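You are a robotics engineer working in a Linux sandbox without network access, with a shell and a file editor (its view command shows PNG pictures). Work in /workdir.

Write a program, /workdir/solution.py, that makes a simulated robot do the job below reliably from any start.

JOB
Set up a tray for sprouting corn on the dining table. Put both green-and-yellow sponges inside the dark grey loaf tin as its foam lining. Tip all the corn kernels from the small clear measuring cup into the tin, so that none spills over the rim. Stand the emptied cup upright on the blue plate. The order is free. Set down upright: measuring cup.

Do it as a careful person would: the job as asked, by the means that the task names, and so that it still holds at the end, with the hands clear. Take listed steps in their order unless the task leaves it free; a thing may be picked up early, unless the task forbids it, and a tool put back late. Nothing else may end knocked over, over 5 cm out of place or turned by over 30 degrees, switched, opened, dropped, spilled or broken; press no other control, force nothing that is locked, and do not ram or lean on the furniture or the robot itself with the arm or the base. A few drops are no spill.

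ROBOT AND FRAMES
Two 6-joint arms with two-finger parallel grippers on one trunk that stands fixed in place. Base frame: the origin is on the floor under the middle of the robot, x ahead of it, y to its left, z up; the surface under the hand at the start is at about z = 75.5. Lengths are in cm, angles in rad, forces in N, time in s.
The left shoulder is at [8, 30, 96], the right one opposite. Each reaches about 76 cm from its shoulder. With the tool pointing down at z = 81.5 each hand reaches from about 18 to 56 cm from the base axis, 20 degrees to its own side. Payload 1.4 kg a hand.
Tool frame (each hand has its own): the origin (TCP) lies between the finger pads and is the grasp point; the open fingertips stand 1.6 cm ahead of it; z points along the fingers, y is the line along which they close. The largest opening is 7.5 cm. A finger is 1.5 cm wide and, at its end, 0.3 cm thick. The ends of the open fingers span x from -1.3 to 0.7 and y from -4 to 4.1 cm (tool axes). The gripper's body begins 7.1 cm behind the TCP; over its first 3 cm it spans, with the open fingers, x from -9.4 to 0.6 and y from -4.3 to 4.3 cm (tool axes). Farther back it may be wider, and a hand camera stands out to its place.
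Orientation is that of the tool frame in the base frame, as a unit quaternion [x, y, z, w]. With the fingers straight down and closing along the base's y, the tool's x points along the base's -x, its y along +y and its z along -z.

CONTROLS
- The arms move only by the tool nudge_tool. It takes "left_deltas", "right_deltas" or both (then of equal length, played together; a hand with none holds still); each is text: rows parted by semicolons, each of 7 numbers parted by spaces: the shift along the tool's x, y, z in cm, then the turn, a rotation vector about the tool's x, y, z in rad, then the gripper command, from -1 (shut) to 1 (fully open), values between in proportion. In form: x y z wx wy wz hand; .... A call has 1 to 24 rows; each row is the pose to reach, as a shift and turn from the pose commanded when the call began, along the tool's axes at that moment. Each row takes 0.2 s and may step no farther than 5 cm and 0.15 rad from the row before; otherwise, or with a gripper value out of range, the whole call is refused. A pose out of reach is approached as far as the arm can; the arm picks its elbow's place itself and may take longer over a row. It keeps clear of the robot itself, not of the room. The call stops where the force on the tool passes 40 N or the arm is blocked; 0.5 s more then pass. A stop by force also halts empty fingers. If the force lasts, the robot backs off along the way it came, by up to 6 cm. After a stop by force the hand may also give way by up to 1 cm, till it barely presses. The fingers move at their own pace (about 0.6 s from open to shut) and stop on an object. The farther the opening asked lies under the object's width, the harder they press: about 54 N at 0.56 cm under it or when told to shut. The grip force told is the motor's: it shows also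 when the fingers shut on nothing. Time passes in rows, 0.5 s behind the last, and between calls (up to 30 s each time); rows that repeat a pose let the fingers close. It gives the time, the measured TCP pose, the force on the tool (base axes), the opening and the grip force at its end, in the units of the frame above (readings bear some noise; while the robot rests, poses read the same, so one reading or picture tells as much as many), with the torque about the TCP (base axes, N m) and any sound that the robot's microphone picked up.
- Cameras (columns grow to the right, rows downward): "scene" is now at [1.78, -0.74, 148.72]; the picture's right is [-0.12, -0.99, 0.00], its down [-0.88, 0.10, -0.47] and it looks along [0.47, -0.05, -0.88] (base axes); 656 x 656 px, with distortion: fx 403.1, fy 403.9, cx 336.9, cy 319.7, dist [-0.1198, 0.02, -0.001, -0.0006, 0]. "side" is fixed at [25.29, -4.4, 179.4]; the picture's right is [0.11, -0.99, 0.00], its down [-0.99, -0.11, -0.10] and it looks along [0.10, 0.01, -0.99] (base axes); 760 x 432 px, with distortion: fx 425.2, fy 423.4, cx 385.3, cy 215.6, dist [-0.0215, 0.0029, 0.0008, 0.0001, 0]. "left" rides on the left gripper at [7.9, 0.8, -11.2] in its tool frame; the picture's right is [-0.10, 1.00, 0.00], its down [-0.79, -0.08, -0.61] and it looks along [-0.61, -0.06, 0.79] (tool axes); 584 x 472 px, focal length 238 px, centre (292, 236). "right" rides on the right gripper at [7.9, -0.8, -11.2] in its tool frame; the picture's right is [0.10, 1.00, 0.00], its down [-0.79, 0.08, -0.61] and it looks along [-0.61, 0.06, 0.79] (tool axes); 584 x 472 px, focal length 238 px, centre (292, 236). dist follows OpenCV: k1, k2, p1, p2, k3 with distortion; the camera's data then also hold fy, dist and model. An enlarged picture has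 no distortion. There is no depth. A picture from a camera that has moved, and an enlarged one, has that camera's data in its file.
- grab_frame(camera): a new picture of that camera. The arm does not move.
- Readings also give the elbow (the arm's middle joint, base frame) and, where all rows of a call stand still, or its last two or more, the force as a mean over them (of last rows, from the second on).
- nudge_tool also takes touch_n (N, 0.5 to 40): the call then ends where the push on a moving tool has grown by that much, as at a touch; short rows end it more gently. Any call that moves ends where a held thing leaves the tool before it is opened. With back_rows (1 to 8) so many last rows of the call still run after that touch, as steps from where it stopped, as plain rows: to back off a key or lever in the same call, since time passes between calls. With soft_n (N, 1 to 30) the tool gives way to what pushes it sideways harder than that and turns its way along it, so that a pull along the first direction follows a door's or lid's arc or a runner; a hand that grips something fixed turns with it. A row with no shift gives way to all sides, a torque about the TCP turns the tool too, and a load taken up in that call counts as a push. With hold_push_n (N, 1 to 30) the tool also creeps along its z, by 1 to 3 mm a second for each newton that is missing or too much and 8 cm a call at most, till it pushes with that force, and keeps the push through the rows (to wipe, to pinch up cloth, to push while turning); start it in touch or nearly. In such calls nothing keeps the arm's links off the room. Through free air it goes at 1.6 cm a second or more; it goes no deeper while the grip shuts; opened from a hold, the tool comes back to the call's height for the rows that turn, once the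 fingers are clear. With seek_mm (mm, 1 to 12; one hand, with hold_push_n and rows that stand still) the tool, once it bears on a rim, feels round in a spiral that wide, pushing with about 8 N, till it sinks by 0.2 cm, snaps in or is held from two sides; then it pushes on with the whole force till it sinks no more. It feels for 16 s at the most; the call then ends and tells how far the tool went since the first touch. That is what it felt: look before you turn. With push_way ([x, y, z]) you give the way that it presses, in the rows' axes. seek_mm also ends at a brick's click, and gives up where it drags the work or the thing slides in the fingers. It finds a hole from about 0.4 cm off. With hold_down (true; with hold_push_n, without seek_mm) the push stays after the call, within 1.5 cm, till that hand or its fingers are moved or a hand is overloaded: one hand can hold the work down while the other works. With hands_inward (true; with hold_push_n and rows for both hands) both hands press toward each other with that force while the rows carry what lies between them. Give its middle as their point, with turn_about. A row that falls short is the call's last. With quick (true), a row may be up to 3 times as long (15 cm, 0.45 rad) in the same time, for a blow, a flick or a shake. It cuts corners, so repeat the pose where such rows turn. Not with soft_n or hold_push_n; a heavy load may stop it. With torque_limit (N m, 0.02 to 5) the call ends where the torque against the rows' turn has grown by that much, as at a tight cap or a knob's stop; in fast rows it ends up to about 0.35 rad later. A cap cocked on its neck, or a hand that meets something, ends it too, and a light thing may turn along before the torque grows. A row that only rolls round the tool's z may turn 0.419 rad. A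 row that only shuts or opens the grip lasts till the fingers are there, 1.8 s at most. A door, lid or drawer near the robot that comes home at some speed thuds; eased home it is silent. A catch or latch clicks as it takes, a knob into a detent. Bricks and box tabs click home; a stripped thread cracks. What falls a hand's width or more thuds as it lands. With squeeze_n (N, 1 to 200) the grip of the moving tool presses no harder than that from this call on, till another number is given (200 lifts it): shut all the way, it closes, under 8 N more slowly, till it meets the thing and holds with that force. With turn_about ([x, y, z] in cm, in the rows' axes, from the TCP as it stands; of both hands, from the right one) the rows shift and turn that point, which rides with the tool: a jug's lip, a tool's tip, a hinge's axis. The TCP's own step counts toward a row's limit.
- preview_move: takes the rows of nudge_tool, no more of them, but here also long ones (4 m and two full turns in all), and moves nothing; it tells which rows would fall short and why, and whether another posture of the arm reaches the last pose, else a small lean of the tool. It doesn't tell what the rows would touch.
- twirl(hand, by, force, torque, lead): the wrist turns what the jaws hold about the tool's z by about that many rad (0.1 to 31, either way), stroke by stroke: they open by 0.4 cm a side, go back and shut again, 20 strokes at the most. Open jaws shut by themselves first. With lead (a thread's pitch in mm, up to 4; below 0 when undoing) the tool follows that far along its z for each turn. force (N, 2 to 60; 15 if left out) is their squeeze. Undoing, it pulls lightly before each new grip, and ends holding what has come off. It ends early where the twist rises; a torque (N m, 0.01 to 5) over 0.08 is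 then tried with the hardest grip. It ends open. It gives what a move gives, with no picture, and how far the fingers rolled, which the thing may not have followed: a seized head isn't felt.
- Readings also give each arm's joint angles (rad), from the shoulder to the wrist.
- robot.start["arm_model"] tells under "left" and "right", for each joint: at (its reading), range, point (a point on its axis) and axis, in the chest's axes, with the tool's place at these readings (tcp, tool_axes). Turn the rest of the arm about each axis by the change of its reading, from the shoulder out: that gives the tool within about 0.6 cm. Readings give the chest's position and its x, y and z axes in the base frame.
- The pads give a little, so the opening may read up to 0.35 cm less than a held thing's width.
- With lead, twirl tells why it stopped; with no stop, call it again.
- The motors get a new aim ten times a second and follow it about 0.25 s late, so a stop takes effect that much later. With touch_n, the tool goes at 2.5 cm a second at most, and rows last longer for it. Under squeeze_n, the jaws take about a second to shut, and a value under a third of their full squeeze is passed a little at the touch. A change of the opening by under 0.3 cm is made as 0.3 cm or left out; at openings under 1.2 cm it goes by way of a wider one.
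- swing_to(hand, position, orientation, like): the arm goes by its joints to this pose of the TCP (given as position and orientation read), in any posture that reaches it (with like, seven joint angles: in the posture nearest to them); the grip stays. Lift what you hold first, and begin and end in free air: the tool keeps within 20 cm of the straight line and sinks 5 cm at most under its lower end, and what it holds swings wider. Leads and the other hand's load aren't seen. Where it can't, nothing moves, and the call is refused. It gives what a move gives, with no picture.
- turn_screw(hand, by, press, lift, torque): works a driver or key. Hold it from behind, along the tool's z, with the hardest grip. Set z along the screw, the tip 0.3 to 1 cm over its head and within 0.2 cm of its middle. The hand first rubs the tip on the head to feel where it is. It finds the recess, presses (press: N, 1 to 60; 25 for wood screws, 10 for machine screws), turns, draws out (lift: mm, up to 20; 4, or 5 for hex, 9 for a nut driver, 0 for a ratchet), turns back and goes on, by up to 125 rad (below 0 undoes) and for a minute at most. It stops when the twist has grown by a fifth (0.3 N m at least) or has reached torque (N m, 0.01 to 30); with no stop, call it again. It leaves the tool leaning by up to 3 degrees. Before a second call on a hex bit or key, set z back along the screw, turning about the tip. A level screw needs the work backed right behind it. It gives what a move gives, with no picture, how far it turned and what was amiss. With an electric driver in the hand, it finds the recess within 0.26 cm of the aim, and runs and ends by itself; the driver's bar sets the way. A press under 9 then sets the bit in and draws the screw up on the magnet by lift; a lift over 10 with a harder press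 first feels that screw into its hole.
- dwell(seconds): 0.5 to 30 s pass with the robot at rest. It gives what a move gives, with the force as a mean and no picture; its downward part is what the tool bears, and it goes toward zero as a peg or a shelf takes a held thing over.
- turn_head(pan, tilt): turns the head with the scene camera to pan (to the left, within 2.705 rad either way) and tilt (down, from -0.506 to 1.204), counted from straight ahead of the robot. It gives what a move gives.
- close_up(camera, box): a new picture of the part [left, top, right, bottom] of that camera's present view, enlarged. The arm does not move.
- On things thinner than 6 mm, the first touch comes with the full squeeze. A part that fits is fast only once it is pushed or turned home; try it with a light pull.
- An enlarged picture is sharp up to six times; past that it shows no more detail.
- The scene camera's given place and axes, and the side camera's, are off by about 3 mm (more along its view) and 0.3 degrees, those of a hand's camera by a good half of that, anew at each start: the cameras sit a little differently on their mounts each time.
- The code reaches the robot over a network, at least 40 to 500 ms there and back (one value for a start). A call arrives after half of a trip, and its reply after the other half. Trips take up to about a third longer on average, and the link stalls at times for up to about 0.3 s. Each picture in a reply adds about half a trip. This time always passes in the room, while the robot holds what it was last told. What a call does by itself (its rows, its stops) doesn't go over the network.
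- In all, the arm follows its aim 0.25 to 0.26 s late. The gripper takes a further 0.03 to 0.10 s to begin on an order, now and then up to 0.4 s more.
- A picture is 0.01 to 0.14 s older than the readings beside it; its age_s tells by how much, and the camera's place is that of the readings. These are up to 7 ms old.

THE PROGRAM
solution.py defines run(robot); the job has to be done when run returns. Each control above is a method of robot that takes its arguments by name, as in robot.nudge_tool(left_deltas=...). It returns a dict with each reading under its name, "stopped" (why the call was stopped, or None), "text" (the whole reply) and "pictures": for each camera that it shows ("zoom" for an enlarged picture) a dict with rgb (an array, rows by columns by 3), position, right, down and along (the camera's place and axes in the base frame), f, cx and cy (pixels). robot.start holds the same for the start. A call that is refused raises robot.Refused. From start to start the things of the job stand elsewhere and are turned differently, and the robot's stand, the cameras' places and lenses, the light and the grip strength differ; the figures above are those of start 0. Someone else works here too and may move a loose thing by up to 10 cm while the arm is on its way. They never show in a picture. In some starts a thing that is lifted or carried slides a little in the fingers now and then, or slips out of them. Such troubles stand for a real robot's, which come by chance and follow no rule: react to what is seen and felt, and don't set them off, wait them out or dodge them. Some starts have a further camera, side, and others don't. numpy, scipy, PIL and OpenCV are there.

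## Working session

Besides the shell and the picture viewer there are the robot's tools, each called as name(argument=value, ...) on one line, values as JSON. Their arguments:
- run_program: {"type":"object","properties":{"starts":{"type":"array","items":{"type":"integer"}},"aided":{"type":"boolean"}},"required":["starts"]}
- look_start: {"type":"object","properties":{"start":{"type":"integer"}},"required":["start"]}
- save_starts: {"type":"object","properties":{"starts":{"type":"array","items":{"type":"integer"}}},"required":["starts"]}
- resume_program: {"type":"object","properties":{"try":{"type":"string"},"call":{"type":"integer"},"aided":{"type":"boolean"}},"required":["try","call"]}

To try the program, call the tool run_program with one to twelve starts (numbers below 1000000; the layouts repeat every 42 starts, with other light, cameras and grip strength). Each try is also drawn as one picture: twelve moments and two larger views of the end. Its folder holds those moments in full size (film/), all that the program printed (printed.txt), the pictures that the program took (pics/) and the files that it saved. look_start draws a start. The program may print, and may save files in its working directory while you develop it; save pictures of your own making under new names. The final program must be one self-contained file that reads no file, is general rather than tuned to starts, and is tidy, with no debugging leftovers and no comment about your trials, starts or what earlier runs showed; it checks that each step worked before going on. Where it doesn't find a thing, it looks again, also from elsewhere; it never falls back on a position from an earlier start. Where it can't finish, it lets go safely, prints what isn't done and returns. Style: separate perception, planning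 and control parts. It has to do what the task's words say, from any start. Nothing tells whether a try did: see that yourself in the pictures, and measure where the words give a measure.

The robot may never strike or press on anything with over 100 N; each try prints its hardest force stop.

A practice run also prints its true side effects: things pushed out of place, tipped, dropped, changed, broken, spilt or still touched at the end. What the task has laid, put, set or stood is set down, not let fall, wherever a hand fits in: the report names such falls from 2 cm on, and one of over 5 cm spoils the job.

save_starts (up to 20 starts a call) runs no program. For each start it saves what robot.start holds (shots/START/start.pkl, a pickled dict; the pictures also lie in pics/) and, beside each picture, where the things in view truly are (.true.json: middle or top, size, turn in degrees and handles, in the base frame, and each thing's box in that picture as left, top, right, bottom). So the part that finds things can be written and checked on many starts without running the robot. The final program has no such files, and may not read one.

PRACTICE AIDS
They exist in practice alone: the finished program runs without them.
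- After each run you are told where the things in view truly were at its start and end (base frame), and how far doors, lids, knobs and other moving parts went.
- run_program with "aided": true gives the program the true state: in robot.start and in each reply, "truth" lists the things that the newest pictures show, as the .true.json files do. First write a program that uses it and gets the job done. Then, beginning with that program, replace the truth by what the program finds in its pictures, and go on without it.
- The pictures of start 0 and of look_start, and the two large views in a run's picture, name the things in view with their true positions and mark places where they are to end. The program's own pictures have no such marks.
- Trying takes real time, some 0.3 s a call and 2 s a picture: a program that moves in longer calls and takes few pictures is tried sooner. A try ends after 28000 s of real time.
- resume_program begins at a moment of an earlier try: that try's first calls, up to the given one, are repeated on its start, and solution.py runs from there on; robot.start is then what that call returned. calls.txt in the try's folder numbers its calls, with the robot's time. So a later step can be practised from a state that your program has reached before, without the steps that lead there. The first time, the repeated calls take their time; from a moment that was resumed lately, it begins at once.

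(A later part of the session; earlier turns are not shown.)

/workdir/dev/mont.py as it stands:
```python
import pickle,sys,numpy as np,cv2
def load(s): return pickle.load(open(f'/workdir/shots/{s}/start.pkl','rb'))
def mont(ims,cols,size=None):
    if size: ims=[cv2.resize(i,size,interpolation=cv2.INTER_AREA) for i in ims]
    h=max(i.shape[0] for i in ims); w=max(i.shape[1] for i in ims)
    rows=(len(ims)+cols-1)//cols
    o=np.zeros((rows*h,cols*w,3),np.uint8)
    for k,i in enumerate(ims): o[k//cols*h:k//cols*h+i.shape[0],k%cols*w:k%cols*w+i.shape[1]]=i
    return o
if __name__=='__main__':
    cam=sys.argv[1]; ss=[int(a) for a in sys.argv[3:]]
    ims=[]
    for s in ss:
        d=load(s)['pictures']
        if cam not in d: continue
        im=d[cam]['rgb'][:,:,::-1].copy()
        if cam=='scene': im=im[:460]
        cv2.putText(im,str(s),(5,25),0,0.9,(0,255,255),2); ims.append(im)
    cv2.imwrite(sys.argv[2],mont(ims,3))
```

```bash
cd /workdir/dev; cat s3_plan.py
```

```text
# ======================================================================================
# Planning
# ======================================================================================

LEAST_ROOM = 0.04
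GRIP_PITCHES = deg([-30, -15, 0, 10, 20, 25, 30, 35, 40, 45, 50])
GRIP_OFFSETS = np.array([-3.0, -2.0, 0.0, 2.0])   # of the TCP along a sponge
GRIP_DEPTH = 2.0                                  # of the fingertips under a sponge's top
HOVER = 6.5
RELEASE_OPENING = 7.0
CUP_GRIP_HEIGHT = 5.3
CUP_PITCHES = deg([-42, 57, -33, 50])             # below zero, the camera looks into the cup
POUR_TILTS = deg(np.arange(0, 121, 10))
CARRY_HEIGHT = TABLE + TIN_HEIGHT + 2.5           # of a carried cup's foot
REST = np.array([0.0, -0.5, 0.0, 1.3, 0.9, np.pi / 2, 0.0])    # folded upright, out of the head camera's way
TUCK = np.array([0.0, -0.1, 0.0, 1.75, 1.4, np.pi / 2, 0.0])   # drawn in, on the way up from the start


def shortfall(value, wanted):
    return np.clip(1.0 - value / wanted, 0.0, None) ** 2


class Planner:
    """Finds hand poses and paths for one arm. Costs run from 0 (easy) up; inf is impossible."""

    def __init__(self, chain):
        self.chain = chain

    def measure(self, world, tools, hull):
        """Joint room and clearance of a stack of tool poses."""
        q, room = self.chain.joints(tools)
        links, radii = self.chain.arm_hull(q)
        centres = np.concatenate([tools.outer(hull[:, :3]), links], -2)
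        return room, world.gap(centres, np.r_[hull[:, 3], radii])

    def rate(self, world, paths, hull, least=0.3, wanted=1.2, least_room=LEAST_ROOM):
        """Cost of each of N short paths, given as tool poses (N, K)."""
        room = self.chain.joints(paths)[1].min(-1)
        cost = np.full(len(room), np.inf)
        good = np.flatnonzero(room > least_room)
        if len(good):
            gap = self.measure(world, paths[good], hull)[1].min(-1)
            cost[good] = np.where(gap > least, 2.0 * shortfall(room[good], 0.3) + 4.0 * shortfall(gap, wanted), np.inf)
        return cost

    def entry(self, tools, rise=HOVER):
        """The way down to each tool pose, as poses (N, K) from the bottom up."""
        return Pose.stack([tools.moved(h * UP) for h in (0.0, 1.5, 3.5, rise)], 1)

    # ---- sponges ----

    @staticmethod
    def sponge_grips(sponges, flip, pitch, offset, lean):
        """Tool poses that take flat sponges across their width."""
        azimuth = sponges.yaw + flip
        axes = tool_axes(azimuth, pitch, lean)
        tips = np.array([(x, y, 1.6) for x in (-1.0, 0.6) for y in (-3.9, 3.9)])
        drop = -(tips @ inverse(axes))[..., 2].min(-1)
        rise = SPONGE[2] - GRIP_DEPTH - 2.0 * np.abs(lean) + drop
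        return Pose(sponges.at + heading(azimuth) * offset[..., None] + rise[..., None] * UP, axes)

    def holds(self):
        """A sponge's pose in the tool frame for each grip pitch and offset."""
        pitch, offset = grid(GRIP_PITCHES, GRIP_OFFSETS)
        return self.sponge_grips(Pose(np.zeros(3)), 0 * pitch, pitch, offset, 0 * pitch).inv()

    def best_grip(self, world, sponge, hold_costs):
        """The best grip on a sponge, given what each hold will cost afterwards: cost and tool pose."""
        pitches, offsets = grid(GRIP_PITCHES, GRIP_OFFSETS)
        hold, flip, lean = grid(np.flatnonzero(np.isfinite(hold_costs)), [0.0, np.pi], deg([0, -5, 5, -10, 10]))
        if not len(hold):
            return np.inf, None
        tools = self.sponge_grips(sponge, flip, pitches[hold], offsets[hold], lean)
        cost = self.rate(world.without(sponge), self.entry(tools), hand_hull(OPENING), least=0.5)
        cost += hold_costs[hold] + (lean / deg(7)) ** 2 + (offsets[hold] / 4) ** 2 + 0.3 * pitches[hold] ** 2
        best = cost.argmin()
        return cost[best], tools[best]

    def set_downs(self, world, spot, holds):
        """For each hold, the best way to lay the sponge at a spot (a pose on its floor): costs, tool poses."""
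        hold, flip, tilt, lean = grid(np.arange(len(holds)), [0.0, np.pi], deg([0, -8, 8, -16]), deg([0, -6, 6]))
        axes = rot(Z, spot.yaw + flip) @ rot(X, lean) @ rot(Y, -tilt)
        height = np.abs(axes[:, 2, :]) @ SPONGE
        resting = Pose(spot.at + height[:, None] * UP, axes) @ holds[hold].inv()
        base = 1.2 * (height - SPONGE[2]) + (lean / deg(10)) ** 2
        costs, tools = np.full(len(holds), np.inf), [None] * len(holds)
        for fall in (0.0, 0.7, 1.4, 2.4):
            prior = base + 1.2 * fall + 2.0 * np.maximum(fall + height - SPONGE[2] - 1.5, 0)
            tried = np.flatnonzero(prior < costs[hold])
            poses = resting[tried].moved(fall * UP)
            cost = prior[tried] + self.rate(world, self.entry(poses, HOVER - fall), hand_hull(RELEASE_OPENING), 0.1, 1.0)
            for k in np.flatnonzero(np.isfinite(cost)):
                if cost[k] < costs[hold[tried[k]]]:
                    costs[hold[tried[k]]], tools[hold[tried[k]]] = cost[k], poses[k]
        return costs, tools

    def grip_trouble(self, world, sponges, hold_costs):
        """How far each of N sponge poses is from an easy grip; smooth also where none is possible."""
        pitches, offsets = grid(GRIP_PITCHES, GRIP_OFFSETS)
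        usable = np.flatnonzero(np.isfinite(hold_costs) & (offsets <= 0))
        usable = usable[np.argsort(hold_costs[usable] - 0.5 * pitches[usable])][:10]
        n, hold, flip, lean = grid(np.arange(len(sponges)), usable, [0.0, np.pi], deg([0, -5, 5]))
        tools = self.sponge_grips(sponges[n], flip, pitches[hold], offsets[hold], lean)
        room = np.minimum(self.chain.joints(tools)[1], self.chain.joints(tools.moved(HOVER * UP))[1])
        cost = 5.0 * np.maximum(0.4 - room, 0) + hold_costs[hold] - hold_costs[usable].min() + (lean / deg(7)) ** 2
        cost = cost.reshape(len(sponges), -1)
        few = np.argsort(cost, 1)[:, :8] + cost.shape[1] * np.arange(len(sponges))[:, None]
        gap = self.measure(world, tools[few], hand_hull(OPENING))[1]
        return (cost.ravel()[few] + 2.5 * np.maximum(1.1 - gap, 0)).min(1)

    @staticmethod
    def slides(sponge):
        """Ways to slide a sponge with one fingertip: its poses on the way and the fingertip's places on it.

        Pressed on the top, it follows without turning, and stays flat while enough of it lies ahead of
        the finger. Pushed low on a side, it turns about a fixed centre.
        """
        shares = np.linspace(0, 1, 5)
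        x, y = grid(np.linspace(-3.4, 3.4, 5), np.linspace(-2.1, 2.1, 7))
        on_top = np.stack([x, y, np.full(len(x), SPONGE[2])], -1)
        for way in np.arange(24) * np.pi / 12:
            ahead = on_top + 4.4 * heading(way)
            steady = on_top[(np.abs(ahead[:, :2]) < SPONGE[:2]).all(1)]
            for length in (4.0, 7.0, 10.0, 13.0):
                yield "drag", sponge @ Pose(shares[:, None] * length * heading(way), rot(Z, 0 * shares)), steady, None
        for axis, side, end, slant in itertools.product((0, 1), (-1, 1), (-1, 1), deg([-25, 0, 25])):
            contact, normal = np.array([0.0, 0.0, -0.2]), np.zeros(3)
            contact[axis], contact[1 - axis], normal[axis] = side * SPONGE[axis], end * (SPONGE[1 - axis] - 1.4), -side
            force = rot(Z, slant) @ normal
            curvature = np.cross(contact, force)[2] / 4.2 ** 2
            if abs(curvature) < 0.05:
                continue
            pivot = np.cross(UP, force) / curvature
            for angle in deg([20, 35, 50, 65]):
                turned = rot(Z, shares * angle * np.sign(curvature))
                if angle / abs(curvature) < 8.0:
                    yield "push", sponge @ Pose(pivot - turned @ pivot, turned), contact[None], normal

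    def finger_path(self, world, sponge_path, contacts, normal):
        """The best tool path for a slide: cost and poses, from beside or above the sponge to the end."""
        bearing = np.arctan2(*(sponge_path.at[0] - self.chain.root)[1::-1])
        k, swing, pitch, roll = grid(np.arange(len(contacts)), deg([-20, -5, 5, 20]), deg([20, 35, 45, 55, 62]),
                                     deg([0, -60, 60, -85, 85, -105, 105]))
        axes = tool_axes(bearing + swing, pitch) @ rot(Z, roll)
        tips = np.swapaxes(sponge_path.outer(contacts), 0, 1)[k]
        first = tips[:, :1] + (1.5 * UP if normal is None else -2.0 * sponge_path.axes[0] @ normal)
        tips = np.concatenate([first + 4.5 * UP, first, tips], 1)
        paths = Pose(tips - (axes @ FINGERTIP)[:, None], np.repeat(axes[:, None], tips.shape[1], 1))
        cost = self.rate(world, paths, hand_hull(0.0), least=0.6, wanted=1.5, least_room=0.02)
        cost += 0.5 * pitch ** 2
        good = np.flatnonzero(np.isfinite(cost))
        if normal is None:
            way = unit(sponge_path.inv().axes[0] @ (sponge_path.at[-1] - sponge_path.at[0]))
            ahead = (SPONGE[:2] - np.abs(contacts[:, :2] + 4.4 * way[:2])).min(1)
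            inside = (SPONGE[:2] - np.abs(contacts[:, :2])).min(1)
            cost += (1.5 * shortfall(ahead, 1.2) + 3.0 * shortfall(inside, 2.2))[k]
        if len(good):
            hull = hand_hull(0.0)
            spheres = paths[good].outer(hull[:, :3])
            states = sponge_path[[0, 0, 0, 1, 2, 3, 4]]
            gaps = box_distance((spheres - states.at[:, None]) @ states.axes, SPONGE) - hull[:, 3]
            body = hull[:, 2] < -1.0
            clear = np.minimum(gaps[:, :2].min((1, 2)), gaps[:, 2:, body].min((1, 2)))
            cost[good] += np.where(clear > 0.3, 3.0 * shortfall(clear, 1.0), np.inf)
        best = cost.argmin()
        return cost[best], paths[best]

    def best_slide(self, world, sponge, hold_costs):
        """The slide that brings a sponge nearest to an easy grip: kind, tool path, expected sponge pose."""
        others, hull = world.without(sponge), sponge_hull()
        options = []
        for kind, path, contacts, normal in self.slides(sponge):
            gaps = (others.things_distance(path.outer(hull[:, :3])) - hull[:, 3]).min(1)
            inward = world.top(path.at)
            if len(contacts) and gaps[1:].min() > min(0.8, gaps[0] - 0.1) and inward[1:].min() > min(6.0, inward[0]):
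                length = np.linalg.norm(path.at[-1] - path.at[0])
                extra = 0.06 * length + 2.0 * shortfall(gaps[-1], 2.5) + (0.5 if kind == "push" else 0.0)
                options.append((kind, path, contacts, normal, extra))
        ends = Pose.stack([path[-1] for _, path, *_ in options] + [sponge])
        trouble = self.grip_trouble(others, ends, hold_costs)
        priors = trouble[:-1] + np.array([option[-1] for option in options])
        best, least = None, np.inf
        for k in np.argsort(priors):
            if priors[k] >= least or trouble[k] > trouble[-1] - 0.5:
                continue
            kind, path, contacts, normal, _ = options[k]
            cost, tools = self.finger_path(others, path, contacts, normal)
            if priors[k] + cost < least:
                best, least = (kind, tools, path[-1]), priors[k] + cost
        return best

    # ---- cup ----

    @staticmethod
    def cup_grip(pitch):
        """The tool in the frame of the held cup."""
        return Pose(np.array([-0.3 * np.sign(pitch), 0.0, CUP_GRIP_HEIGHT]), tool_axes(0.0, pitch))

    @staticmethod
    def laden_hull(grip):
        return np.concatenate([hand_hull(2 * CUP_MOUTH), carried(cup_hull(), grip.inv())])

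    def cup_stands(self, world, place, grip):
        """The hand at a standing cup from all sides: costs, and the cup's poses turned with the hand."""
        azimuth = np.arange(48) * np.pi / 24
        cups = Pose.flat(*(np.full(len(azimuth), value) for value in place), azimuth)
        paths = self.entry(cups @ grip, CARRY_HEIGHT - place[2])
        return self.rate(replace(world, cup=None), paths, hand_hull(OPENING), least=0.5, wanted=2.0), cups

    def carry(self, world, start, end, grip):
        """Poses of the upright cup from one place to another, round the shoulder, or None."""
        ends = np.stack([start.at, end.at]) - self.chain.root
        radius, bearing = np.hypot(ends[:, 0], ends[:, 1]), np.arctan2(ends[:, 1], ends[:, 0])
        hull = self.laden_hull(grip)
        share = np.linspace(0, 1, 16)
        short = wrap(end.yaw - start.yaw)
        for turn, rise in itertools.product((short, short - 2 * np.pi * np.sign(short)), (0.0, 3.0, 7.0)):
            at = heading(np.interp(share, [0, 1], bearing)) * np.interp(share, [0, 1], radius)[:, None]
            at[:, 2] = np.interp(share, [0, 1], ends[:, 2]) + rise * np.minimum(1, 5 * np.minimum(share, 1 - share))
            cups = Pose(at + self.chain.root, rot(Z, start.yaw + share * turn))
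            room, gap = self.measure(replace(world, cup=None), cups @ grip, hull)
            if room.min() > LEAST_ROOM / 2 and gap.min() > min(1.5, gap[0] - 0.2, gap[-1] - 0.2):
                return cups
        return None

    def pours(self, world, grip):
        """Ways to tip the cup over the tin with its lip low, best first: cost and the cup's poses.

        The lip lies on the side of the cup that is turned away from the hand, clear of the fingers.
        """
        world = replace(world, cup=None)
        camera_up = grip.axes[0, 2] < 0
        sides = np.pi + deg([0, -30, 30, -60, 60]) if camera_up else deg([0, -20, 20, -40, 40])
        way, drift, side, along, back = grid(np.arange(24) * np.pi / 12, deg([0, -35, 35, -70, 70]), sides,
                                             np.arange(-6.0, 7.0, 3.0), [0.0, 7.0])
        ways = way[:, None] + drift[:, None] * (POUR_TILTS - deg(90)) / POUR_TILTS[-1]
        axes = rot(Z, ways) @ rot(Y, POUR_TILTS) @ rot(Z, -side)[:, None]
        stream = heading(way - world.tin.yaw)
        lips = world.tin.outer(np.stack([along, -1.5 * stream[:, 1], 0 * along], -1))
        inward = unit((self.chain.root - lips) * [1, 1, 0]) * back[:, None]
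        lips = lips[:, None] + inward[:, None] * np.clip(1 - POUR_TILTS / deg(40), 0, 1)[:, None]
        lowest = np.interp(POUR_TILTS, deg([0, 30, 80, 130]),
                           [CARRY_HEIGHT - TABLE + CUP_HEIGHT, 14.5, TIN_HEIGHT, TIN_HEIGHT + 0.5])
        lip = CUP_MOUTH * heading(side) + CUP_HEIGHT * UP
        cups = Pose(lips + lowest[:, None] * UP - apply(axes, lip[:, None]), axes)
        room = self.chain.joints(cups[:, ::2].moved(UP) @ grip)[1].min(1)
        ahead = TIN_MOUTH[0] - np.abs(along + 4.0 * stream[:, 0])
        prior = (3.0 * shortfall(room, 0.3) + 1.0 * stream[:, 1] ** 2 + 4.0 * shortfall(ahead, 9.0)
                 + 4.0 * shortfall(TIN_MOUTH[0] - np.abs(along), 8.0) + 0.3 * drift ** 2 + 0.1 * back)
        order = [k for k in np.argsort(prior) if room[k] > LEAST_ROOM][:200]
        cups, hull = cups[order], self.laden_hull(grip)
        rise, tight = np.zeros(cups.at.shape[:2]), np.ones(cups.at.shape[:2], bool)
        for _ in range(10):
            tight[tight] = self.measure(world, cups[tight].moved(rise[tight][:, None] * UP) @ grip, hull)[1] < 1.5
            rise += 0.8 * tight
        steps = np.abs(np.subtract.outer(*2 * [np.arange(len(POUR_TILTS))]))
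        rise = (rise[:, None, :] - 1.5 * steps).max(-1)
        cups = cups.moved(rise[..., None] * UP)
        cost = prior[order] + 0.7 * rise[:, POUR_TILTS > deg(65)].mean(1)
        cost[tight.any(1) | (self.chain.joints(cups @ grip)[1].min(1) < LEAST_ROOM)] = np.inf
        return [(cost[k], cups[k]) for k in np.argsort(cost) if np.isfinite(cost[k])]

    def best_stand(self, world, stands, other, grip):
        """Of the cup's stands, the best one that a carry links with the upright pose `other`: cost, pose."""
        costs, cups = stands
        costs = costs + 0.3 * np.abs(wrap(cups.yaw - other.yaw))
        for k in np.argsort(costs)[:min(10, np.isfinite(costs).sum())]:
            if self.carry(world, cups[k].moved((CARRY_HEIGHT - cups.at[k, 2]) * UP), other, grip) is not None:
                return costs[k], cups[k]
        return np.inf, None

    def best_cup_plan(self, world):
        """How to take the cup so that it can be poured and stood on the plate: cost, grip, cup pose."""
        best = (np.inf, None, None)
        for pitch in CUP_PITCHES:
            prior = 0.0
            grip = self.cup_grip(pitch)
            takes = self.cup_stands(world, world.cup.at, grip)
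            leaves = self.cup_stands(world, world.plate.at + PLATE_FLOOR * UP, grip)
            if np.isinf(takes[0].min() + leaves[0].min()):
                continue
            seen = set()
            for cost, cups in self.pours(world, grip):
                key = round(float(cups.yaw[0]) / 0.5)
                if prior + cost + takes[0].min() + leaves[0].min() >= best[0]:
                    break
                if key not in seen:
                    seen.add(key)
                    taking, cup = self.best_stand(world, takes, cups[0], grip)
                    total = prior + cost + taking + self.best_stand(world, leaves, cups[0], grip)[0]
                    best = min(best, (total, grip, cup), key=lambda plan: plan[0])
        return best

    # ---- free moves ----

    def raised(self, tool, height):
        """Two poses on the way up: straight at first, then leaning back as far as the arm's length asks."""
        inward = unit((self.chain.root - tool.at) * [1, 1, 0])
        tops = tool.moved(height * UP + np.arange(6.0)[:, None] * inward)
        room = np.minimum(self.chain.joints(tops)[1], 2 * LEAST_ROOM)
        return Pose.chain([tool.moved(min(height, HOVER) * UP), tops[int(room.argmax())]])

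    def route(self, world, start, goal, hull):
        """Joint angles on a clear way from one posture to another: as low as is safe, else by the rest posture."""
        def lifted(q, share):
            return q + share * (REST - q) * [0, 1, 0, 1, 1, 0, 0]

        high = min(np.abs((q - REST)[[1, 3, 4]]).max() for q in (start, goal)) < 0.15
        best, widest = None, -np.inf
        for share in (0.8,) if high else (0.0, 0.15, 0.3, 0.5, 0.8):
            corners = [start, lifted(start, share), lifted(goal, share), goal]
            path = np.concatenate([np.linspace(a, b, 12)[1:] for a, b in zip(corners, corners[1:])])
            tools = self.chain.tool(np.r_[[start], path])
            gap = self.measure(world, tools, hull)[1]
            margin = gap.min() - min(3.0, gap[0] - 0.2, gap[-1] - 0.2)
            if margin > widest:
                best, widest = path, margin
            if margin >= 0:
                break
        return best


def tin_spots(world, inside):
    """Where a further sponge can lie flat in the tin: (cost, pose on the floor), lengthwise or across."""
    free = [(-TIN_BED[0], TIN_BED[0])]
    for sponge in inside:
        along = world.tin.inner(sponge.outer(sponge_hull()[:, :3]))[:, 0]
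        low, high = along.min() - 0.6, along.max() + 0.6
        free = [part for a, b in free for part in ((a, min(b, low)), (max(a, high), b))]
    spots = []
    for a, b in free:
        for half, yaw, cost, needed, margins in ((SPONGE[0], 0.0, 0.0, 0.3, [0.6]), (SPONGE[1], np.pi / 2, 2.5, 1.4, [1.6, 3.0])):
            slack = b - a - 2 * half
            if slack < needed:
                continue
            margins = [min(m, slack / 2) for m in (margins + [slack / 2, 2.0] if inside else margins)]
            for along in sorted({round(u, 1) for m in margins for u in (a + half + m, b - half - m)}):
                tight = min(along - half - a, b - along - half) if inside else 1.0
                spots.append((cost + 1.5 * shortfall(tight, 1.3), world.tin @ Pose.flat(along, 0.0, TIN_FLOOR, yaw)))
    return spots




def lining_costs(planners, world, sponge):
    """For each arm, what each hold on a sponge will cost at the tin, with room left for the other sponge."""
    inside = [s for s in world.sponges if world.in_tin(s)]
    waiting = [s for s in world.sponges if not world.in_tin(s) and s is not sponge]
    spots = tin_spots(world, inside)
    costs = {side: np.array([cost + p.set_downs(world.without(sponge), spot, p.holds())[0] for cost, spot in spots])
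             for side, p in planners.items()}
    later = np.zeros(len(spots))
    if waiting:
        reach = {side: np.linalg.norm((waiting[0].at - p.chain.root)[:2]) for side, p in planners.items()}
        second = np.min([costs[side].min(1) for side in planners if reach[side] <= max(min(reach.values()), 58.0)], 0)
        along = np.array([world.tin.inner(spot.at)[0] for _, spot in spots])
        half = np.array([np.abs(world.tin.axes[:, 0] @ spot.axes) @ SPONGE for _, spot in spots])
        fits = np.abs(along[:, None] - along) > half[:, None] + half + 0.3
        later = np.where(fits, np.minimum(second, 20.0), 30.0).min(1)
    return [spot for _, spot in spots], {side: cost + later[:, None] for side, cost in costs.items()}
```

```bash
cd /workdir/dev; cat s4_ctl.py s5_job.py
```

```text
# ======================================================================================
# Control
# ======================================================================================

class Setback(Exception):
    """A step did not work out; the job looks again and plans anew."""


def difference(goal, pose):
    """The shift and turn, in base axes, that lead from a pose to a goal."""
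    return np.r_[goal.at - pose.at, Rotation.from_matrix(goal.axes @ pose.axes.T).as_rotvec()]


def resample(path, step, turn):
    """Poses along a path after its first, evenly spaced by at most `step` cm and `turn` rad."""
    turns = Rotation.from_matrix(path.axes)
    legs = np.maximum(np.linalg.norm(np.diff(path.at, axis=0), axis=1) / step,
                      (turns[1:] * turns[:-1].inv()).magnitude() / turn)
    progress = np.r_[0.0, np.cumsum(legs + 1e-6)]
    stops = np.linspace(0, progress[-1], int(np.ceil(progress[-1])) + 1)[1:]
    at = np.stack([np.interp(stops, progress, values) for values in path.at.T], -1)
    return Pose(at, Slerp(progress, turns)(stops).as_matrix())


class Arm:
    """Drives one arm. `tool` is where the hand is read to be, `aim` where it has been told to be."""
    FAST, STEADY, SLOW = (4.5, 0.12), (2.5, 0.1), (1.0, 0.05)     # cm and rad a row
    MOST_OFFSET = np.array([2.0, 2.0, 2.5, 0.08, 0.08, 0.08])

    def __init__(self, robot, side):
        self.robot, self.side = robot, side
        self.chain = Chain(side, robot.start["arm_model"][side], np.array(robot.start["chest position"], float))
        self.planner = Planner(self.chain)
        self.read(robot.start)
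        self.aim, self.jaws, self.parked = self.tool, 1.0, False

    def read(self, reply):
        def value(name):
            return np.array(reply[f"{self.side}_{name}"], float)

        self.tool = Pose(value("position"), Rotation.from_quat(value("orientation")).as_matrix())
        self.q, self.force = value("joint angles"), value("ft_force")
        self.opening = float(value("gripper_width"))

    def _play(self, poses, **options):
        """Run the poses as rows, in as many calls as it takes."""
        while len(poses):
            local = self.aim.inv() @ poses[:24]
            rows = np.c_[local.at, Rotation.from_matrix(local.axes).as_rotvec(), np.full(len(local), self.jaws)]
            jumps = np.flatnonzero(np.linalg.norm(np.diff(rows[:, 3:6], axis=0), axis=1) > 0.148)
            count = jumps[0] + 1 if len(jumps) else len(rows)
            text = "; ".join(" ".join(f"{value:.4f}" for value in row) for row in rows[:count])
            reply = self.robot.nudge_tool(**{f"{self.side}_deltas": text}, **options)
            self.read(reply)
            self.aim, poses = poses[count - 1], poses[count:]
            if reply["stopped"]:
                self.aim = self.tool
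                raise Setback(f"the {self.side} arm was stopped: {reply['stopped']}")

    def move(self, *parts, pace=STEADY):
        """Command the hand through poses or stacks of poses."""
        self._play(resample(Pose.chain([self.aim, *parts]), *pace))

    def track(self, *parts, pace=STEADY):
        """Like move, but making up for the sag and lag that the hand has now."""
        offset = np.clip(difference(self.aim, self.tool), -self.MOST_OFFSET, self.MOST_OFFSET)
        path = Pose.chain(parts)
        self.move(Pose(path.at + offset[:3], Rotation.from_rotvec(offset[3:]).as_matrix() @ path.axes), pace=pace)

    def settle(self, goal, tolerance=0.25, tries=3, pace=STEADY):
        """Bring the hand to a pose by its readings; tells by how much it still misses."""
        for _ in range(tries):
            self.track(goal, pace=pace)
            error = difference(goal, self.tool)
            miss = max(np.linalg.norm(error[:3]), 8.0 * np.linalg.norm(error[3:]))
            if miss < tolerance:
                break
        return miss

    def set_jaws(self, opening, squeeze=None):
        self.jaws = 2.0 * opening / OPENING - 1.0
        options = {} if squeeze is None else {"squeeze_n": squeeze}
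        self._play(Pose.stack([self.aim] * 2), **options)

    def rise(self, height, pace=STEADY):
        self.move(self.planner.raised(self.tool, height), pace=pace)

    def travel(self, world, goal, hull, pace=FAST):
        """Go to a tool pose through free air."""
        way = self.planner.route(world, self.q, self.chain.joints(goal)[0], hull)
        self.move(self.chain.tool(way[:-1]), goal, pace=pace)
        self.parked = False

    def fold(self):
        """From the start, draw the hand in and fold the arm up in its own plane."""
        way = np.concatenate([np.linspace(self.q, TUCK, 8)[1:], np.linspace(TUCK, REST, 8)[1:]])
        self.move(self.chain.tool(way), pace=self.FAST)
        self.parked = True

    def park(self, world):
        if not self.parked:
            self.travel(world, self.chain.tool(REST), hand_hull(self.opening))
            self.parked = True


# ======================================================================================
# The job
# ======================================================================================

SPONGE_SQUEEZE, CUP_SQUEEZE = 15.0, 15.0


def levelled(pose, z):
    return Pose.flat(pose.at[0], pose.at[1], z, pose.yaw)


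class Job:
    def __init__(self, robot):
        self.arms = {side: Arm(robot, side) for side in ("left", "right")}
        self.planners = {side: arm.planner for side, arm in self.arms.items()}
        self.eyes = Eyes(robot)
        self.world = None

    def do(self):
        for arm in self.arms.values():
            arm.fold()
        self.line_tin()
        self.empty_cup()
        self.survey()

    def survey(self):
        for arm in self.arms.values():
            arm.park(self.world)
        self.world = self.eyes.survey(self.world)

    def by_distance(self, place):
        return sorted(self.arms.values(), key=lambda arm: np.linalg.norm((place - arm.chain.root)[:2]))

    # ---- sponges ----

    def line_tin(self):
        for _ in range(7):
            self.survey()
            loose = [s for s in self.world.sponges if not self.world.in_tin(s)]
            if not loose:
                return
            sponge = min(loose, key=lambda s: np.linalg.norm((s.at - self.by_distance(s.at)[0].chain.root)[:2]))
            try:
                self.advance(sponge)
            except Setback as why:
                print("Trying again:", why)
                for arm in self.arms.values():
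                    if not arm.parked:
                        arm.set_jaws(OPENING)
                        arm.rise(HOVER)

    def advance(self, sponge):
        """Carry a sponge into the tin, or first slide it to where it can be taken."""
        spots, costs = lining_costs(self.planners, self.world, sponge)
        grips = {side: p.best_grip(self.world, sponge, costs[side].min(0)) for side, p in self.planners.items()}
        side = min(grips, key=lambda name: grips[name][0])
        cost, grip = grips[side]
        if grip is None or np.isinf(cost) or cost > costs[side].min() + 3.0:
            arm = self.by_distance(sponge.at)[0]
            slide = arm.planner.best_slide(self.world, sponge, costs[arm.side].min(0))
            if slide is not None:
                return self.slide(arm, sponge, *slide)
        if np.isinf(cost):
            raise Setback("a sponge is out of reach")
        arm = self.arms[side]
        held = self.take_sponge(arm, sponge, grip)
        self.lay_sponge(arm, held, spots, costs[side].min(1))

    def find_sponge(self, arm, expected):
        seen = self.eyes.sponge(arm, expected)
        if seen is None or np.linalg.norm(seen.at - expected.at) > 3.0 or abs(wrap(seen.yaw - expected.yaw)) > deg(20):
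            raise Setback("a sponge is not where it was")
        return seen

    def slide(self, arm, sponge, kind, tools, end):
        print("slide", arm.side, kind, sponge.at, np.degrees(sponge.yaw), end.at, np.degrees(end.yaw))
        arm.set_jaws(0.0)
        arm.travel(self.world, tools[0], hand_hull(0.0))
        seen = self.find_sponge(arm, sponge)
        tools = levelled(seen, seen.at[2]) @ sponge.inv() @ tools
        arm.settle(tools[1], 0.4, 2)
        if kind == "drag":
            arm.track(tools[2].moved(-2.0 * UP), pace=arm.SLOW)
            arm.move(tools[3:].moved(arm.aim.at - tools.at[2]), pace=arm.SLOW)
            arm.rise(HOVER)
        else:
            arm.track(tools[2:], pace=arm.SLOW)
            arm.move(arm.tool.moved(1.0 * unit(tools.at[-2] - tools.at[-1])))
            arm.rise(HOVER)

    def take_sponge(self, arm, sponge, grip):
        hold = sponge.inv() @ grip
        arm.set_jaws(OPENING)
        arm.travel(self.world, grip.moved(HOVER * UP), hand_hull(OPENING))
        seen = self.find_sponge(arm, sponge)
        for _ in range(3):
            arm.settle((seen @ hold).moved((GRIP_DEPTH + 1.0) * UP), tries=1)
            seen = self.find_sponge(arm, seen)
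            aside = (seen.inv() @ arm.tool).at[1] - hold.at[1]
            if abs(aside) < 0.3:
                break
        if arm.settle(seen @ hold, 0.5, 2, arm.SLOW) > 1.0:
            raise Setback("the fingers did not get round a sponge")
        arm.set_jaws(0.0, SPONGE_SQUEEZE)
        self.world = self.world.without(sponge)
        arm.rise(TIN_HEIGHT + 3.0)
        held = self.eyes.held_sponge(arm, hold.inv())
        if held is None or arm.opening < 2.0:
            raise Setback("a sponge did not come up with the hand")
        return held

    def lay_sponge(self, arm, held, spots, spot_costs):
        options = [arm.planner.set_downs(self.world, spot, held[None]) for spot in spots]
        k = int(np.argmin([costs[0] + extra for (costs, _), extra in zip(options, spot_costs)]))
        tool = options[k][1][0]
        if tool is None:
            raise Setback("no way to lay the sponge as it is held")
        in_tin = self.world.tin.inv() @ tool @ held
        print("lay", arm.side, in_tin.at, options[k][0])
        hull = np.concatenate([hand_hull(2 * SPONGE[1]), carried(sponge_hull(), held)])
        arm.travel(self.world, arm.planner.raised(tool, TIN_HEIGHT + 2.5)[-1], hull, arm.STEADY)
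        tin, held = self.eyes.tin_and_sponge(arm, self.world.tin, held)
        if tin is None or held is None:
            raise Setback("the tin or the sponge is not where it was")
        tool = tin @ in_tin @ held.inv()
        arm.settle(tool.moved((TABLE + TIN_HEIGHT + SPONGE[2] + 0.5 - (tool @ held).at[2]) * UP), 0.4, 2)
        arm.settle(tool, 0.5, 2, arm.SLOW)
        arm.set_jaws(RELEASE_OPENING)
        arm.rise(TIN_HEIGHT + 1.0, arm.SLOW)

    # ---- cup ----

    def empty_cup(self):
        arm = self.by_distance(self.world.cup.at)[0]
        cost, grip, cup = arm.planner.best_cup_plan(self.world)
        print("cup plan", cost, np.degrees(cup.yaw))
        self.take_cup(arm, grip, cup)
        self.pour(arm, grip)
        self.stand_cup(arm, grip)

    def take_cup(self, arm, grip, cup):
        arm.set_jaws(OPENING)
        arm.travel(self.world, (cup @ grip).moved(9.0 * UP), hand_hull(OPENING))
        for height in (5.0, 0.0):
            cup = self.eyes.cup(arm, cup)
            arm.settle((cup @ grip).moved(height * UP), 0.4, 2)
        self.eyes.cup(arm, cup)
        arm.set_jaws(0.0, CUP_SQUEEZE)
        self.world = replace(self.world, cup=None)
        arm.rise(CARRY_HEIGHT - TABLE)
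        self.eyes.held_cup(arm, grip.inv())

    def pour(self, arm, grip):
        now = arm.tool @ grip.inv()
        now = levelled(now, now.at[2])
        for cost, cups in arm.planner.pours(self.world, grip)[:20]:
            way = arm.planner.carry(self.world, now, cups[0], grip)
            if way is not None:
                break
        print("pour", cost)
        arm.move(way @ grip)
        tin = self.eyes.tin(arm, self.world.tin)
        cups = levelled(tin, TABLE) @ self.world.tin.inv() @ cups
        tools = cups @ grip
        arm.track(tools[:6])
        for k in range(6, len(tools)):
            arm.track(tools[k], pace=(1.0, 0.04))
            if k > 7:
                self.eyes.held_cup(arm, grip.inv())
        arm.track(tools[::-1])

    def stand_cup(self, arm, grip):
        now = arm.tool @ grip.inv()
        now = levelled(now, now.at[2])
        stands = arm.planner.cup_stands(self.world, self.world.plate.at + PLATE_FLOOR * UP, grip)
        cost, cup = arm.planner.best_stand(self.world, stands, now, grip)
        arm.move(arm.planner.carry(self.world, now, cup.moved((CARRY_HEIGHT - cup.at[2]) * UP), grip) @ grip)
        self.eyes.held_cup(arm, grip.inv())
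        arm.settle((cup @ grip).moved(2.0 * UP), 0.5, 2)
        self.eyes.held_cup(arm, grip.inv())
        arm.settle((cup @ grip).moved(-0.4 * UP), 0.7, 1, arm.SLOW)
        self.eyes.held_cup(arm, grip.inv())
        arm.set_jaws(OPENING)
        arm.rise(9.0)


def run(robot):
    Job(robot).do()
```

```bash
cd /workdir/dev; cat s2_old.py d_aid.py offline.py lg.py pr.sh; ls /workdir /workdir/*/ | head -100
```

```text
# ======================================================================================
# Perception
# ======================================================================================

def rounded_outline(half, radius, count=4):
    """Corner arcs of a rounded rectangle in the plane z = 0, anticlockwise."""
    points = []
    for k, (sx, sy) in enumerate(((1, 1), (-1, 1), (-1, -1), (1, -1))):
        centre = np.array([sx * (half[0] - radius), sy * (half[1] - radius), 0.0])
        points.append(centre + radius * heading((k + np.linspace(0, 1, count)) * np.pi / 2))
    return np.concatenate(points)


def prism(outline, low, high):
    return np.concatenate([outline + low * UP, outline + high * UP])


def outline_distance(pixels, corners):
    """Signed distance (px, negative inside) of pixels from the convex hull of `corners`."""
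    hull = corners[cv2.convexHull(corners.astype(np.float32), returnPoints=False)[:, 0]]
    edges = np.roll(hull, -1, 0) - hull
    normals = unit(np.stack([edges[:, 1], -edges[:, 0]], -1))
    return (pixels @ normals.T - (hull * normals).sum(1)).max(1)


def nudged(pose, change):
    """A pose shifted by change[:3] and turned about its origin by change[3:], both in base axes."""
    return Pose(pose.at + change[:3], cv2.Rodrigues(np.asarray(change[3:], float))[0] @ pose.axes)


def fit_pose(residuals, pose, spread, scale=1.0):
    """Refine a pose by robust least squares; `spread` says how far each of its six values may be off."""
    spread = np.asarray(spread, float)
    free = np.flatnonzero(spread)

    def expand(values):
        change = np.zeros(6)
        change[free] = values * spread[free]
        return nudged(pose, change)

    def errors(values):
        r = residuals(expand(values)) / scale
        return np.r_[np.sign(r) * np.sqrt(np.log1p(r * r)), values]

    return expand(optimize.least_squares(errors, np.zeros(len(free)), max_nfev=25, xtol=1e-4).x)


class View:
    """A picture without lens distortion and colour cast, with its camera's place."""

    def __init__(self, picture, gains=None, tool=None, opening=OPENING):
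        self.frame = Pose(np.asarray(picture["position"], float),
                          np.stack([picture["right"], picture["down"], picture["along"]], 1).astype(float))
        self.focal = np.array([picture["f"], picture.get("fy") or picture["f"]], float)
        self.centre = np.array([picture["cx"], picture["cy"]], float) - 0.5
        rgb = np.asarray(picture["rgb"], np.uint8)
        if picture.get("dist") is not None:
            lens = np.array([[self.focal[0], 0, self.centre[0]], [0, self.focal[1], self.centre[1]], [0, 0, 1]])
            rgb = cv2.undistort(rgb, lens, np.asarray(picture["dist"], float))
        self.rgb = cv2.GaussianBlur(rgb.astype(np.float32), (0, 0), 0.8) + 2.0
        self.shape = rgb.shape[:2]
        self.hidden = np.zeros(self.shape, bool) if tool is None else self._gripper_mask(tool, opening)
        self.gains = self._white_balance(tool) if gains is None else gains
        self.rgb *= self.gains

    def _white_balance(self, tool):
        """Gains that make the robot's own grey parts grey: the gripper's rail, or the shoulder board."""
        if tool is None:
            x, y = grid(np.arange(4.0, 14.0), np.arange(-18.0, 19.0, 2.0))
            points = np.stack([x, y, np.full(len(x), 89.3)], -1)
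        else:
            y, z = grid(np.arange(-2.0, 2.1, 0.25), np.arange(-8.4, -6.7, 0.2))
            points = tool.outer(np.stack([np.full(len(y), 0.5), y, z], -1))
        colours = self.sample(self.rgb, points[self.sees(points)])
        if len(colours) < 5:
            return np.ones(3, np.float32)
        tint = np.median(colours / colours.mean(-1, keepdims=True), 0)
        return (1.0 / tint).astype(np.float32)

    def _gripper_mask(self, tool, opening):
        """Pixels of a hand camera that the hand itself covers."""
        parts = [np.stack(grid([-9.4, 0.7], [-4.8, 4.8], [-8.6, -5.4]), -1),
                 np.stack(grid([-4.4, -1.4], [-3.0, 3.0], [-12.0, -8.0]), -1)]
        for side in (-1, 1):
            tip = np.stack(grid([-1.0, 0.7], side * (opening / 2 + np.array([0.0, 0.3])), [1.8]), -1)
            root = np.stack(grid([-9.4, 0.7], side * (opening / 2 + np.array([0.2, 2.8])), [-7.0, -4.5]), -1)
            parts.append(np.concatenate([tip, root]))
        mask = np.logical_or.reduce([self.silhouette(tool.outer(part)) for part in parts])
        return ndimage.binary_dilation(mask, iterations=5)

    def project(self, points):
        local = self.frame.inner(points)
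        return local[..., :2] / np.maximum(local[..., 2:], 0.5) * self.focal + self.centre

    def sees(self, points, border=0.0):
        pixels = self.project(points)
        inside = (pixels >= border) & (pixels <= np.array(self.shape[::-1]) - 1 - border)
        return inside.all(-1) & (self.frame.inner(points)[..., 2] > 1.0)

    def sample(self, image, points):
        pixels = self.project(points).astype(np.float32)
        flat = pixels.reshape(-1, 2)
        if not len(flat):
            return np.zeros(pixels.shape[:-1] + image.shape[2:], np.float32)
        padded = np.resize(flat, (-(-len(flat) // 512), 512, 2))
        values = cv2.remap(image.astype(np.float32, copy=False), padded[..., 0], padded[..., 1], cv2.INTER_LINEAR,
                           borderMode=cv2.BORDER_REPLICATE)
        return values.reshape((-1,) + image.shape[2:])[:len(flat)].reshape(pixels.shape[:-1] + image.shape[2:])

    def on_level(self, pixels, z):
        """Where the pixels' rays meet the level plane at height z."""
        rays = np.concatenate([(pixels - self.centre) / self.focal, np.ones(pixels.shape[:-1] + (1,))], -1)
        rays = rays @ self.frame.axes.T
        return self.frame.at + rays * ((z - self.frame.at[2]) / np.minimum(rays[..., 2:], -1e-3))

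    def silhouette(self, points):
        mask = np.zeros(self.shape, np.uint8)
        hull = cv2.convexHull(np.clip(self.project(points) * 8, -1e5, 1e5).astype(np.int32))
        return cv2.fillConvexPoly(mask, hull, 1, shift=3).astype(bool)

    def pixel_size(self, point):
        return self.frame.inner(point)[2] / self.focal[0]

    def border_of(self, mask):
        """Pixels on a mask's border, less those where the hand or the picture's edge cuts it."""
        blocked = self.hidden.copy()
        blocked[:2], blocked[-2:], blocked[:, :2], blocked[:, -2:] = True, True, True, True
        rows, columns = np.nonzero(mask & ~ndimage.binary_erosion(mask) & ~blocked)
        pixels = np.stack([columns, rows], -1).astype(float)
        return pixels[::len(pixels) // 400 + 1]

    @property
    def green(self):
        r, g, b = np.moveaxis(self.rgb, -1, 0)
        return (g > 1.16 * r) & (g > 1.16 * b) & (g > 18)

    @property
    def yellow(self):
        r, g, b = np.moveaxis(self.rgb, -1, 0)
        return (g > 0.78 * r) & (g <= 1.16 * r) & (b < 0.68 * g) & (g > 35)


SPONGE_OUTLINE = rounded_outline(SPONGE, 0.7)
SPONGE_PAD = prism(SPONGE_OUTLINE, SPONGE[2] - 0.4, SPONGE[2])
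SPONGE_BODY = prism(SPONGE_OUTLINE, -SPONGE[2], SPONGE[2])


def overlap(view, mask, model):
    """Intersection over union of two masks, where the hand hides nothing."""
    return (mask & model & ~view.hidden).sum() / max(((mask | model) & ~view.hidden).sum(), 1)


def blobs(mask, least):
    labels, count = ndimage.label(ndimage.binary_opening(mask))
    sizes = np.bincount(labels.ravel(), minlength=count + 1)
    return [ndimage.binary_fill_holes(labels == k) for k in np.argsort(-sizes) if k and sizes[k] >= least]


def fit_pad(view, blob, guess, spread):
    """Fit a sponge to the blob of its green pad: pose, and how well they agree (0 to 1)."""
    border = view.border_of(blob)
    if len(border) < 20:
        return guess, 0.0
    size, pose = view.pixel_size(guess.at), guess
    for scale, wide in ((1.0, np.array([5, 5, 0, 0, 0, 1.0]) * (np.array(spread) > 0)), (max(0.06, size), spread)):
        pose = fit_pose(lambda p: (outline_distance(border, view.project(p.outer(SPONGE_PAD))) + 0.5) * size,
                        pose, wide, scale)
    return pose, overlap(view, blob, view.silhouette(pose.outer(SPONGE_PAD)))


def sponge_near(view, expected, within=4.0):
    """A flat sponge as a hand camera sees it near its expected pose, or None."""
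    area = 4 * SPONGE[0] * SPONGE[1] / view.pixel_size(expected.at) ** 2
    region = view.silhouette(expected.outer(SPONGE_PAD * (1 + within / SPONGE[1], 1 + within / SPONGE[1], 1)))
    for blob in blobs(view.green, 0.1 * area):
        if (blob & region).sum() > 0.5 * blob.sum():
            pose, agreement = fit_pad(view, blob, expected, [5, 5, 0.5, 0.04, 0.04, 1.0])
            if agreement > 0.8:
                return pose
    return None




import pickle, traceback
np.set_printoptions(precision=2, suppress=True, linewidth=200)
LOG = []
def t_things(r):
    t = r.get('truth') or []
    return t if isinstance(t, list) else t['things']
def t_yaw(t):
    c = np.array(t['corners'])[:, :2]
    e = sorted([c[(i+1) % 4]-c[i] for i in range(4)], key=lambda v: -np.linalg.norm(v))
    return np.arctan2(e[0][1], e[0][0])
def t_world(th):
    w = World(); sp = []; cyl = []; tt = None
    for t in th:
        c = t['centre']; n = t['name']
        if n == 'loaf tin': w.tin = Pose.flat(c[0], c[1], TABLE, deg(t['yaw']))
        elif n == 'side plate': w.plate = Pose.flat(c[0], c[1], TABLE)
        elif n == 'measuring beaker': w.cup = Pose.flat(c[0], c[1], t['foot_top_z'][0])
        elif n == 'sponge': sp.append(Pose.flat(c[0], c[1], c[2], t_yaw(t)))
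        elif n == 'serving turntable': cyl.append((c[0], c[1], 13.2, 78.3)); tt = np.array(c)
        elif 'shaker' in n: cyl.append((c[0], c[1], t['size'][0]/2, t['foot_top_z'][1]))
    w.sponges = tuple(sp)
    if tt is None:
        tt = np.array([72., 30, 0]) if w.tin.at[1] > 15 else np.array([68.6, -26.2, 0]) if w.tin.at[1] > -17 else None
        print('no turntable'); cyl.append((tt[0], tt[1], 13.2, 78.3))
    ty = {0: deg(-135), 1: deg(-90), 2: deg(-180)}[0 if -35 < tt[1] < 0 else 1 if tt[1] > 0 else 2]
    fr = Pose.flat(tt[0], tt[1], TABLE, ty+np.pi/2)
    g = fr@Pose.flat(-12, 40, 0); cyl.append((g.at[0], g.at[1], 3.3, 84.5))
    corner = np.array([0, -90, TABLE]); P = np.stack(np.meshgrid(np.arange(120), np.arange(200), np.arange(20), indexing='ij'), -1)+corner
    d = np.min([box_distance(np.stack([np.hypot(P[..., 0]-x, P[..., 1]-y), P[..., 2]-z+20], -1), [r, 20]) for x, y, r, z in cyl], 0)
    w.clutter = Field(d, corner)
    L = fr.inner(P[:, :, 0].astype(float)); w.top = Field(np.minimum(L[..., 0]+44, L[..., 1]+35), corner[:2])
    return w
def t_brief(th):
    return [(t['name'], t['centre'], t.get('tilt', t.get('top_z')), round(np.degrees(t_yaw(t))) if 'corners' in t else t.get('yaw')) for t in th if 'shaker' not in t['name'] and 'turnt' not in t['name']]
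def pk(p): return None if p is None else (p.at, p.axes)

class Eyes:
    def __init__(self, robot): self.robot = robot
    def shot(self, tag, cam, arm=None, **extra):
        r = self.robot.grab_frame(camera=cam); pic = r['pictures'][cam]
        LOG.append(dict(tag=tag, cam=cam, pic=pic, truth=t_things(r), tool=pk(arm.tool) if arm else None, opening=arm.opening if arm else None, **{k: pk(v) for k, v in extra.items()}))
        print('  shot', len(LOG)-1, tag, t_brief(t_things(r)))
        return t_things(r), (View(pic, tool=arm.tool, opening=arm.opening) if arm else None)
    def survey(self, known):
        th, _ = self.shot('survey', 'scene')
        return t_world(th+[t for t in t_things(self.robot.start) if 'shaker' in t['name'] or 'turnt' in t['name']])
    def sponge(self, arm, expected):
        th, view = self.shot('sponge', arm.side, arm, sponge=expected)
        s = sponge_near(view, expected)
        if s is not None: print('   seen', s.at, np.degrees(s.yaw), 'up', s.axes[:, 2], 'in tool', (arm.tool.inv()@s).at)
        return s
    def held_sponge(self, arm, held):
        s = self.sponge(arm, arm.tool@held)
        return held if s is None else arm.tool.inv()@s
    def tin(self, arm, tin):
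        th, view = self.shot('tin', arm.side, arm, tin=tin)
        for t in th:
            if t['name'] == 'loaf tin': return Pose.flat(t['centre'][0], t['centre'][1], TABLE, tin.yaw+wrap(deg(t['yaw'])-tin.yaw, np.pi))
        return tin
    def tin_and_sponge(self, arm, tin, held):
        th, view = self.shot('tin+sponge', arm.side, arm, tin=tin, sponge=arm.tool@held)
        s = sponge_near(view, arm.tool@held)
        if s is not None: print('   seen', s.at, np.degrees(s.yaw), 'up', s.axes[:, 2], 'in tool', (arm.tool.inv()@s).at)
        return tin, held if s is None else arm.tool.inv()@s
    def cup(self, arm, cup):
        th, view = self.shot('cup', arm.side, arm, cup=cup)
        for t in th:
            if t['name'] == 'measuring beaker': return Pose.flat(t['centre'][0], t['centre'][1], t['foot_top_z'][0], cup.yaw)
        return cup
    def held_cup(self, arm, held):
        self.shot('held cup', arm.side, arm, cup=arm.tool@held)
        print('   tilt by tool', np.degrees(np.arccos((arm.tool@held).axes[2, 2])), (arm.tool@held).outer(np.array([[0, 0, 3.75]])))

_play0 = Arm._play
def _play(self, poses, **o):
    try: _play0(self, poses, **o)
    finally:
        d = difference(self.tool, self.aim)
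        print(f' t{self.now:.1f} {self.side} n{len(poses)} at{self.tool.at} off{d[:3]} {np.degrees(d[3:]).round(1)} F{self.force} w{self.opening} gf{self.gf} room{self.chain.joints(self.aim)[1]:.2f}')
Arm._play = _play
_read0 = Arm.read
def _read(self, r):
    _read0(self, r); self.now = r['time']; self.gf = r[self.side+'_gripper_force']
    if r.get('stopped') or 'sound' in r.get('text', '') or 'short' in r.get('text', ''): print(r['text'])
Arm.read = _read
_run0 = run
def run(robot):
    try: _run0(robot)
    except Exception: traceback.print_exc(file=__import__('sys').stdout)
    finally: pickle.dump(LOG, open('log.pkl', 'wb'))
import sys,time,pickle
src=''.join(open(f'/workdir/dev/{n}.py').read() for n in ('s0_head','s1_geom','s2_see','s3_plan'))
exec(compile(src,'all','exec'))
from mont import load
from tab2 import things,spyaw
np.set_printoptions(precision=2,suppress=True,linewidth=200)
def truth_world(th):
    w=World(); sp=[]; cyl=[]
    for t in th:
        c=t['centre']; n=t['name']
        if n=='loaf tin': w.tin=Pose.flat(c[0],c[1],TABLE,deg(t['yaw']))
        elif n=='side plate': w.plate=Pose.flat(c[0],c[1],TABLE)
        elif n=='measuring beaker': w.cup=Pose.flat(c[0],c[1],t['foot_top_z'][0])
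        elif n=='sponge': sp.append(Pose.flat(c[0],c[1],c[2],spyaw(t)[0]))
        elif n=='serving turntable': cyl.append((c[0],c[1],13.2,78.3)); tt=np.array(c)
        else:
            cyl.append((c[0],c[1],t['size'][0]/2,t['foot_top_z'][1]))
            if n=='salt shaker': ty=deg(t['yaw'])
    w.sponges=tuple(sp)
    # room frame from the turntable: table edges
    ty={0:deg(-135),1:deg(-90),2:deg(-180)}[0 if -35<tt[1]<0 else 1 if tt[1]>0 else 2]
    fr=Pose.flat(tt[0],tt[1],TABLE,ty+np.pi/2)
    g=fr@Pose.flat(-12,40,0); cyl.append((g.at[0],g.at[1],3.3,84.5))
    corner=np.array([0,-90,TABLE]); P=np.stack(np.meshgrid(np.arange(120),np.arange(200),np.arange(20),indexing='ij'),-1)+corner
    d=np.min([box_distance(np.stack([np.hypot(P[...,0]-x,P[...,1]-y),P[...,2]-z+20],-1),[r,20]) for x,y,r,z in cyl],0)
    w.clutter=Field(d,corner)
    L=fr.inner(P[:,:,0].astype(float)); w.top=Field(np.minimum(L[...,0]+44,L[...,1]+35),corner[:2])
    return w
def planners():
    m=load(0)['arm_model']; return {s:Planner(Chain(s,m[s],np.array([0,0,96.]))) for s in('left','right')}
def describe(pl,t):
    q,room=pl.chain.joints(t); return f"at{t.at} tilt{np.degrees(np.arccos(-t.axes[2,2])):.0f} room{room:.2f}"
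from mont import mont
def tool_of(r,side): return Pose(np.array(r[side+'_position']),Rotation.from_quat(r[side+'_orientation']).as_matrix())
def canvas(v): return np.clip(v.rgb[:,:,::-1],0,255).astype(np.uint8).copy()
def hull_draw(im,v,P,col=(0,255,255)):
    h=cv2.convexHull(np.clip(v.project(P)*16,-1e6,1e6).astype(np.int32)); cv2.polylines(im,[h],True,col,1,cv2.LINE_AA,4)
def mask_draw(im,m,col): im[m&~ndimage.binary_erosion(m)]=col
import sys,pickle,glob,cv2,numpy as np
from mont import mont
def log(run): return pickle.load(open(glob.glob(f'/workdir/runs/{run}*')[0]+'/log.pkl','rb'))
if __name__=='__main__':
    L=log(sys.argv[1]); cols=int(sys.argv[2]); size=int(sys.argv[3]); ims=[]
    for k in (map(int,sys.argv[4].split(',')) if len(sys.argv)>4 else range(len(L))):
        im=L[k]['pic']['rgb'][:,:,::-1].copy(); s=size/im.shape[1]; im=cv2.resize(im,None,fx=s,fy=s,interpolation=cv2.INTER_AREA)
        cv2.putText(im,f"{k} {L[k]['tag']}",(4,16),0,.55,(0,255,255),1); ims.append(im)
    cv2.imwrite('/tmp/a.png',mont(ims,cols))
#!/bin/bash
grep -v "^right_\|^chest\|^head\|^left_\|^time" /workdir/runs/$1*/printed.txt | sed "s/, ('side plate'[^)]*)//; s/, ('juice glass'[^)]*)//; s/'//g; s/measuring beaker/cup/; s/loaf tin/tin/" | cut -c1-200
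/workdir:
__pycache__
dev
pics
runs
shots
solution.py
start0

/workdir/__pycache__/:
solution.cpython-313.pyc

/workdir/dev/:
build.sh
d_aid.py
ex1.py
ex2.py
exlib.py
kin.py
lg.py
mont.py
offline.py
p_geom.py
pm.py
pr.sh
s0_head.py
s1_geom.py
s2_old.py
s2_see.py
s3_plan.py
s4_ctl.py
s5_job.py
t10.py
t11.py
t12.py
t13.py
t14.py
t15.py
t16.py
t17.py
t3.py
t4.py
t5.py
t6.py
t7.py
t8.py
t9.py
tab.py
tab2.py

/workdir/pics/:

/workdir/runs/:
004_start0
005_start0
006_start1
006_start2
007_start1
007_start2

/workdir/shots/:
0
1
10
11
12
13
14
15
16
17
18
19
2
20
21
22
23
24
25
26
27
28
29
3
30
31
32
33
34
35
36
37
38
39
4
40
41
5
6
```

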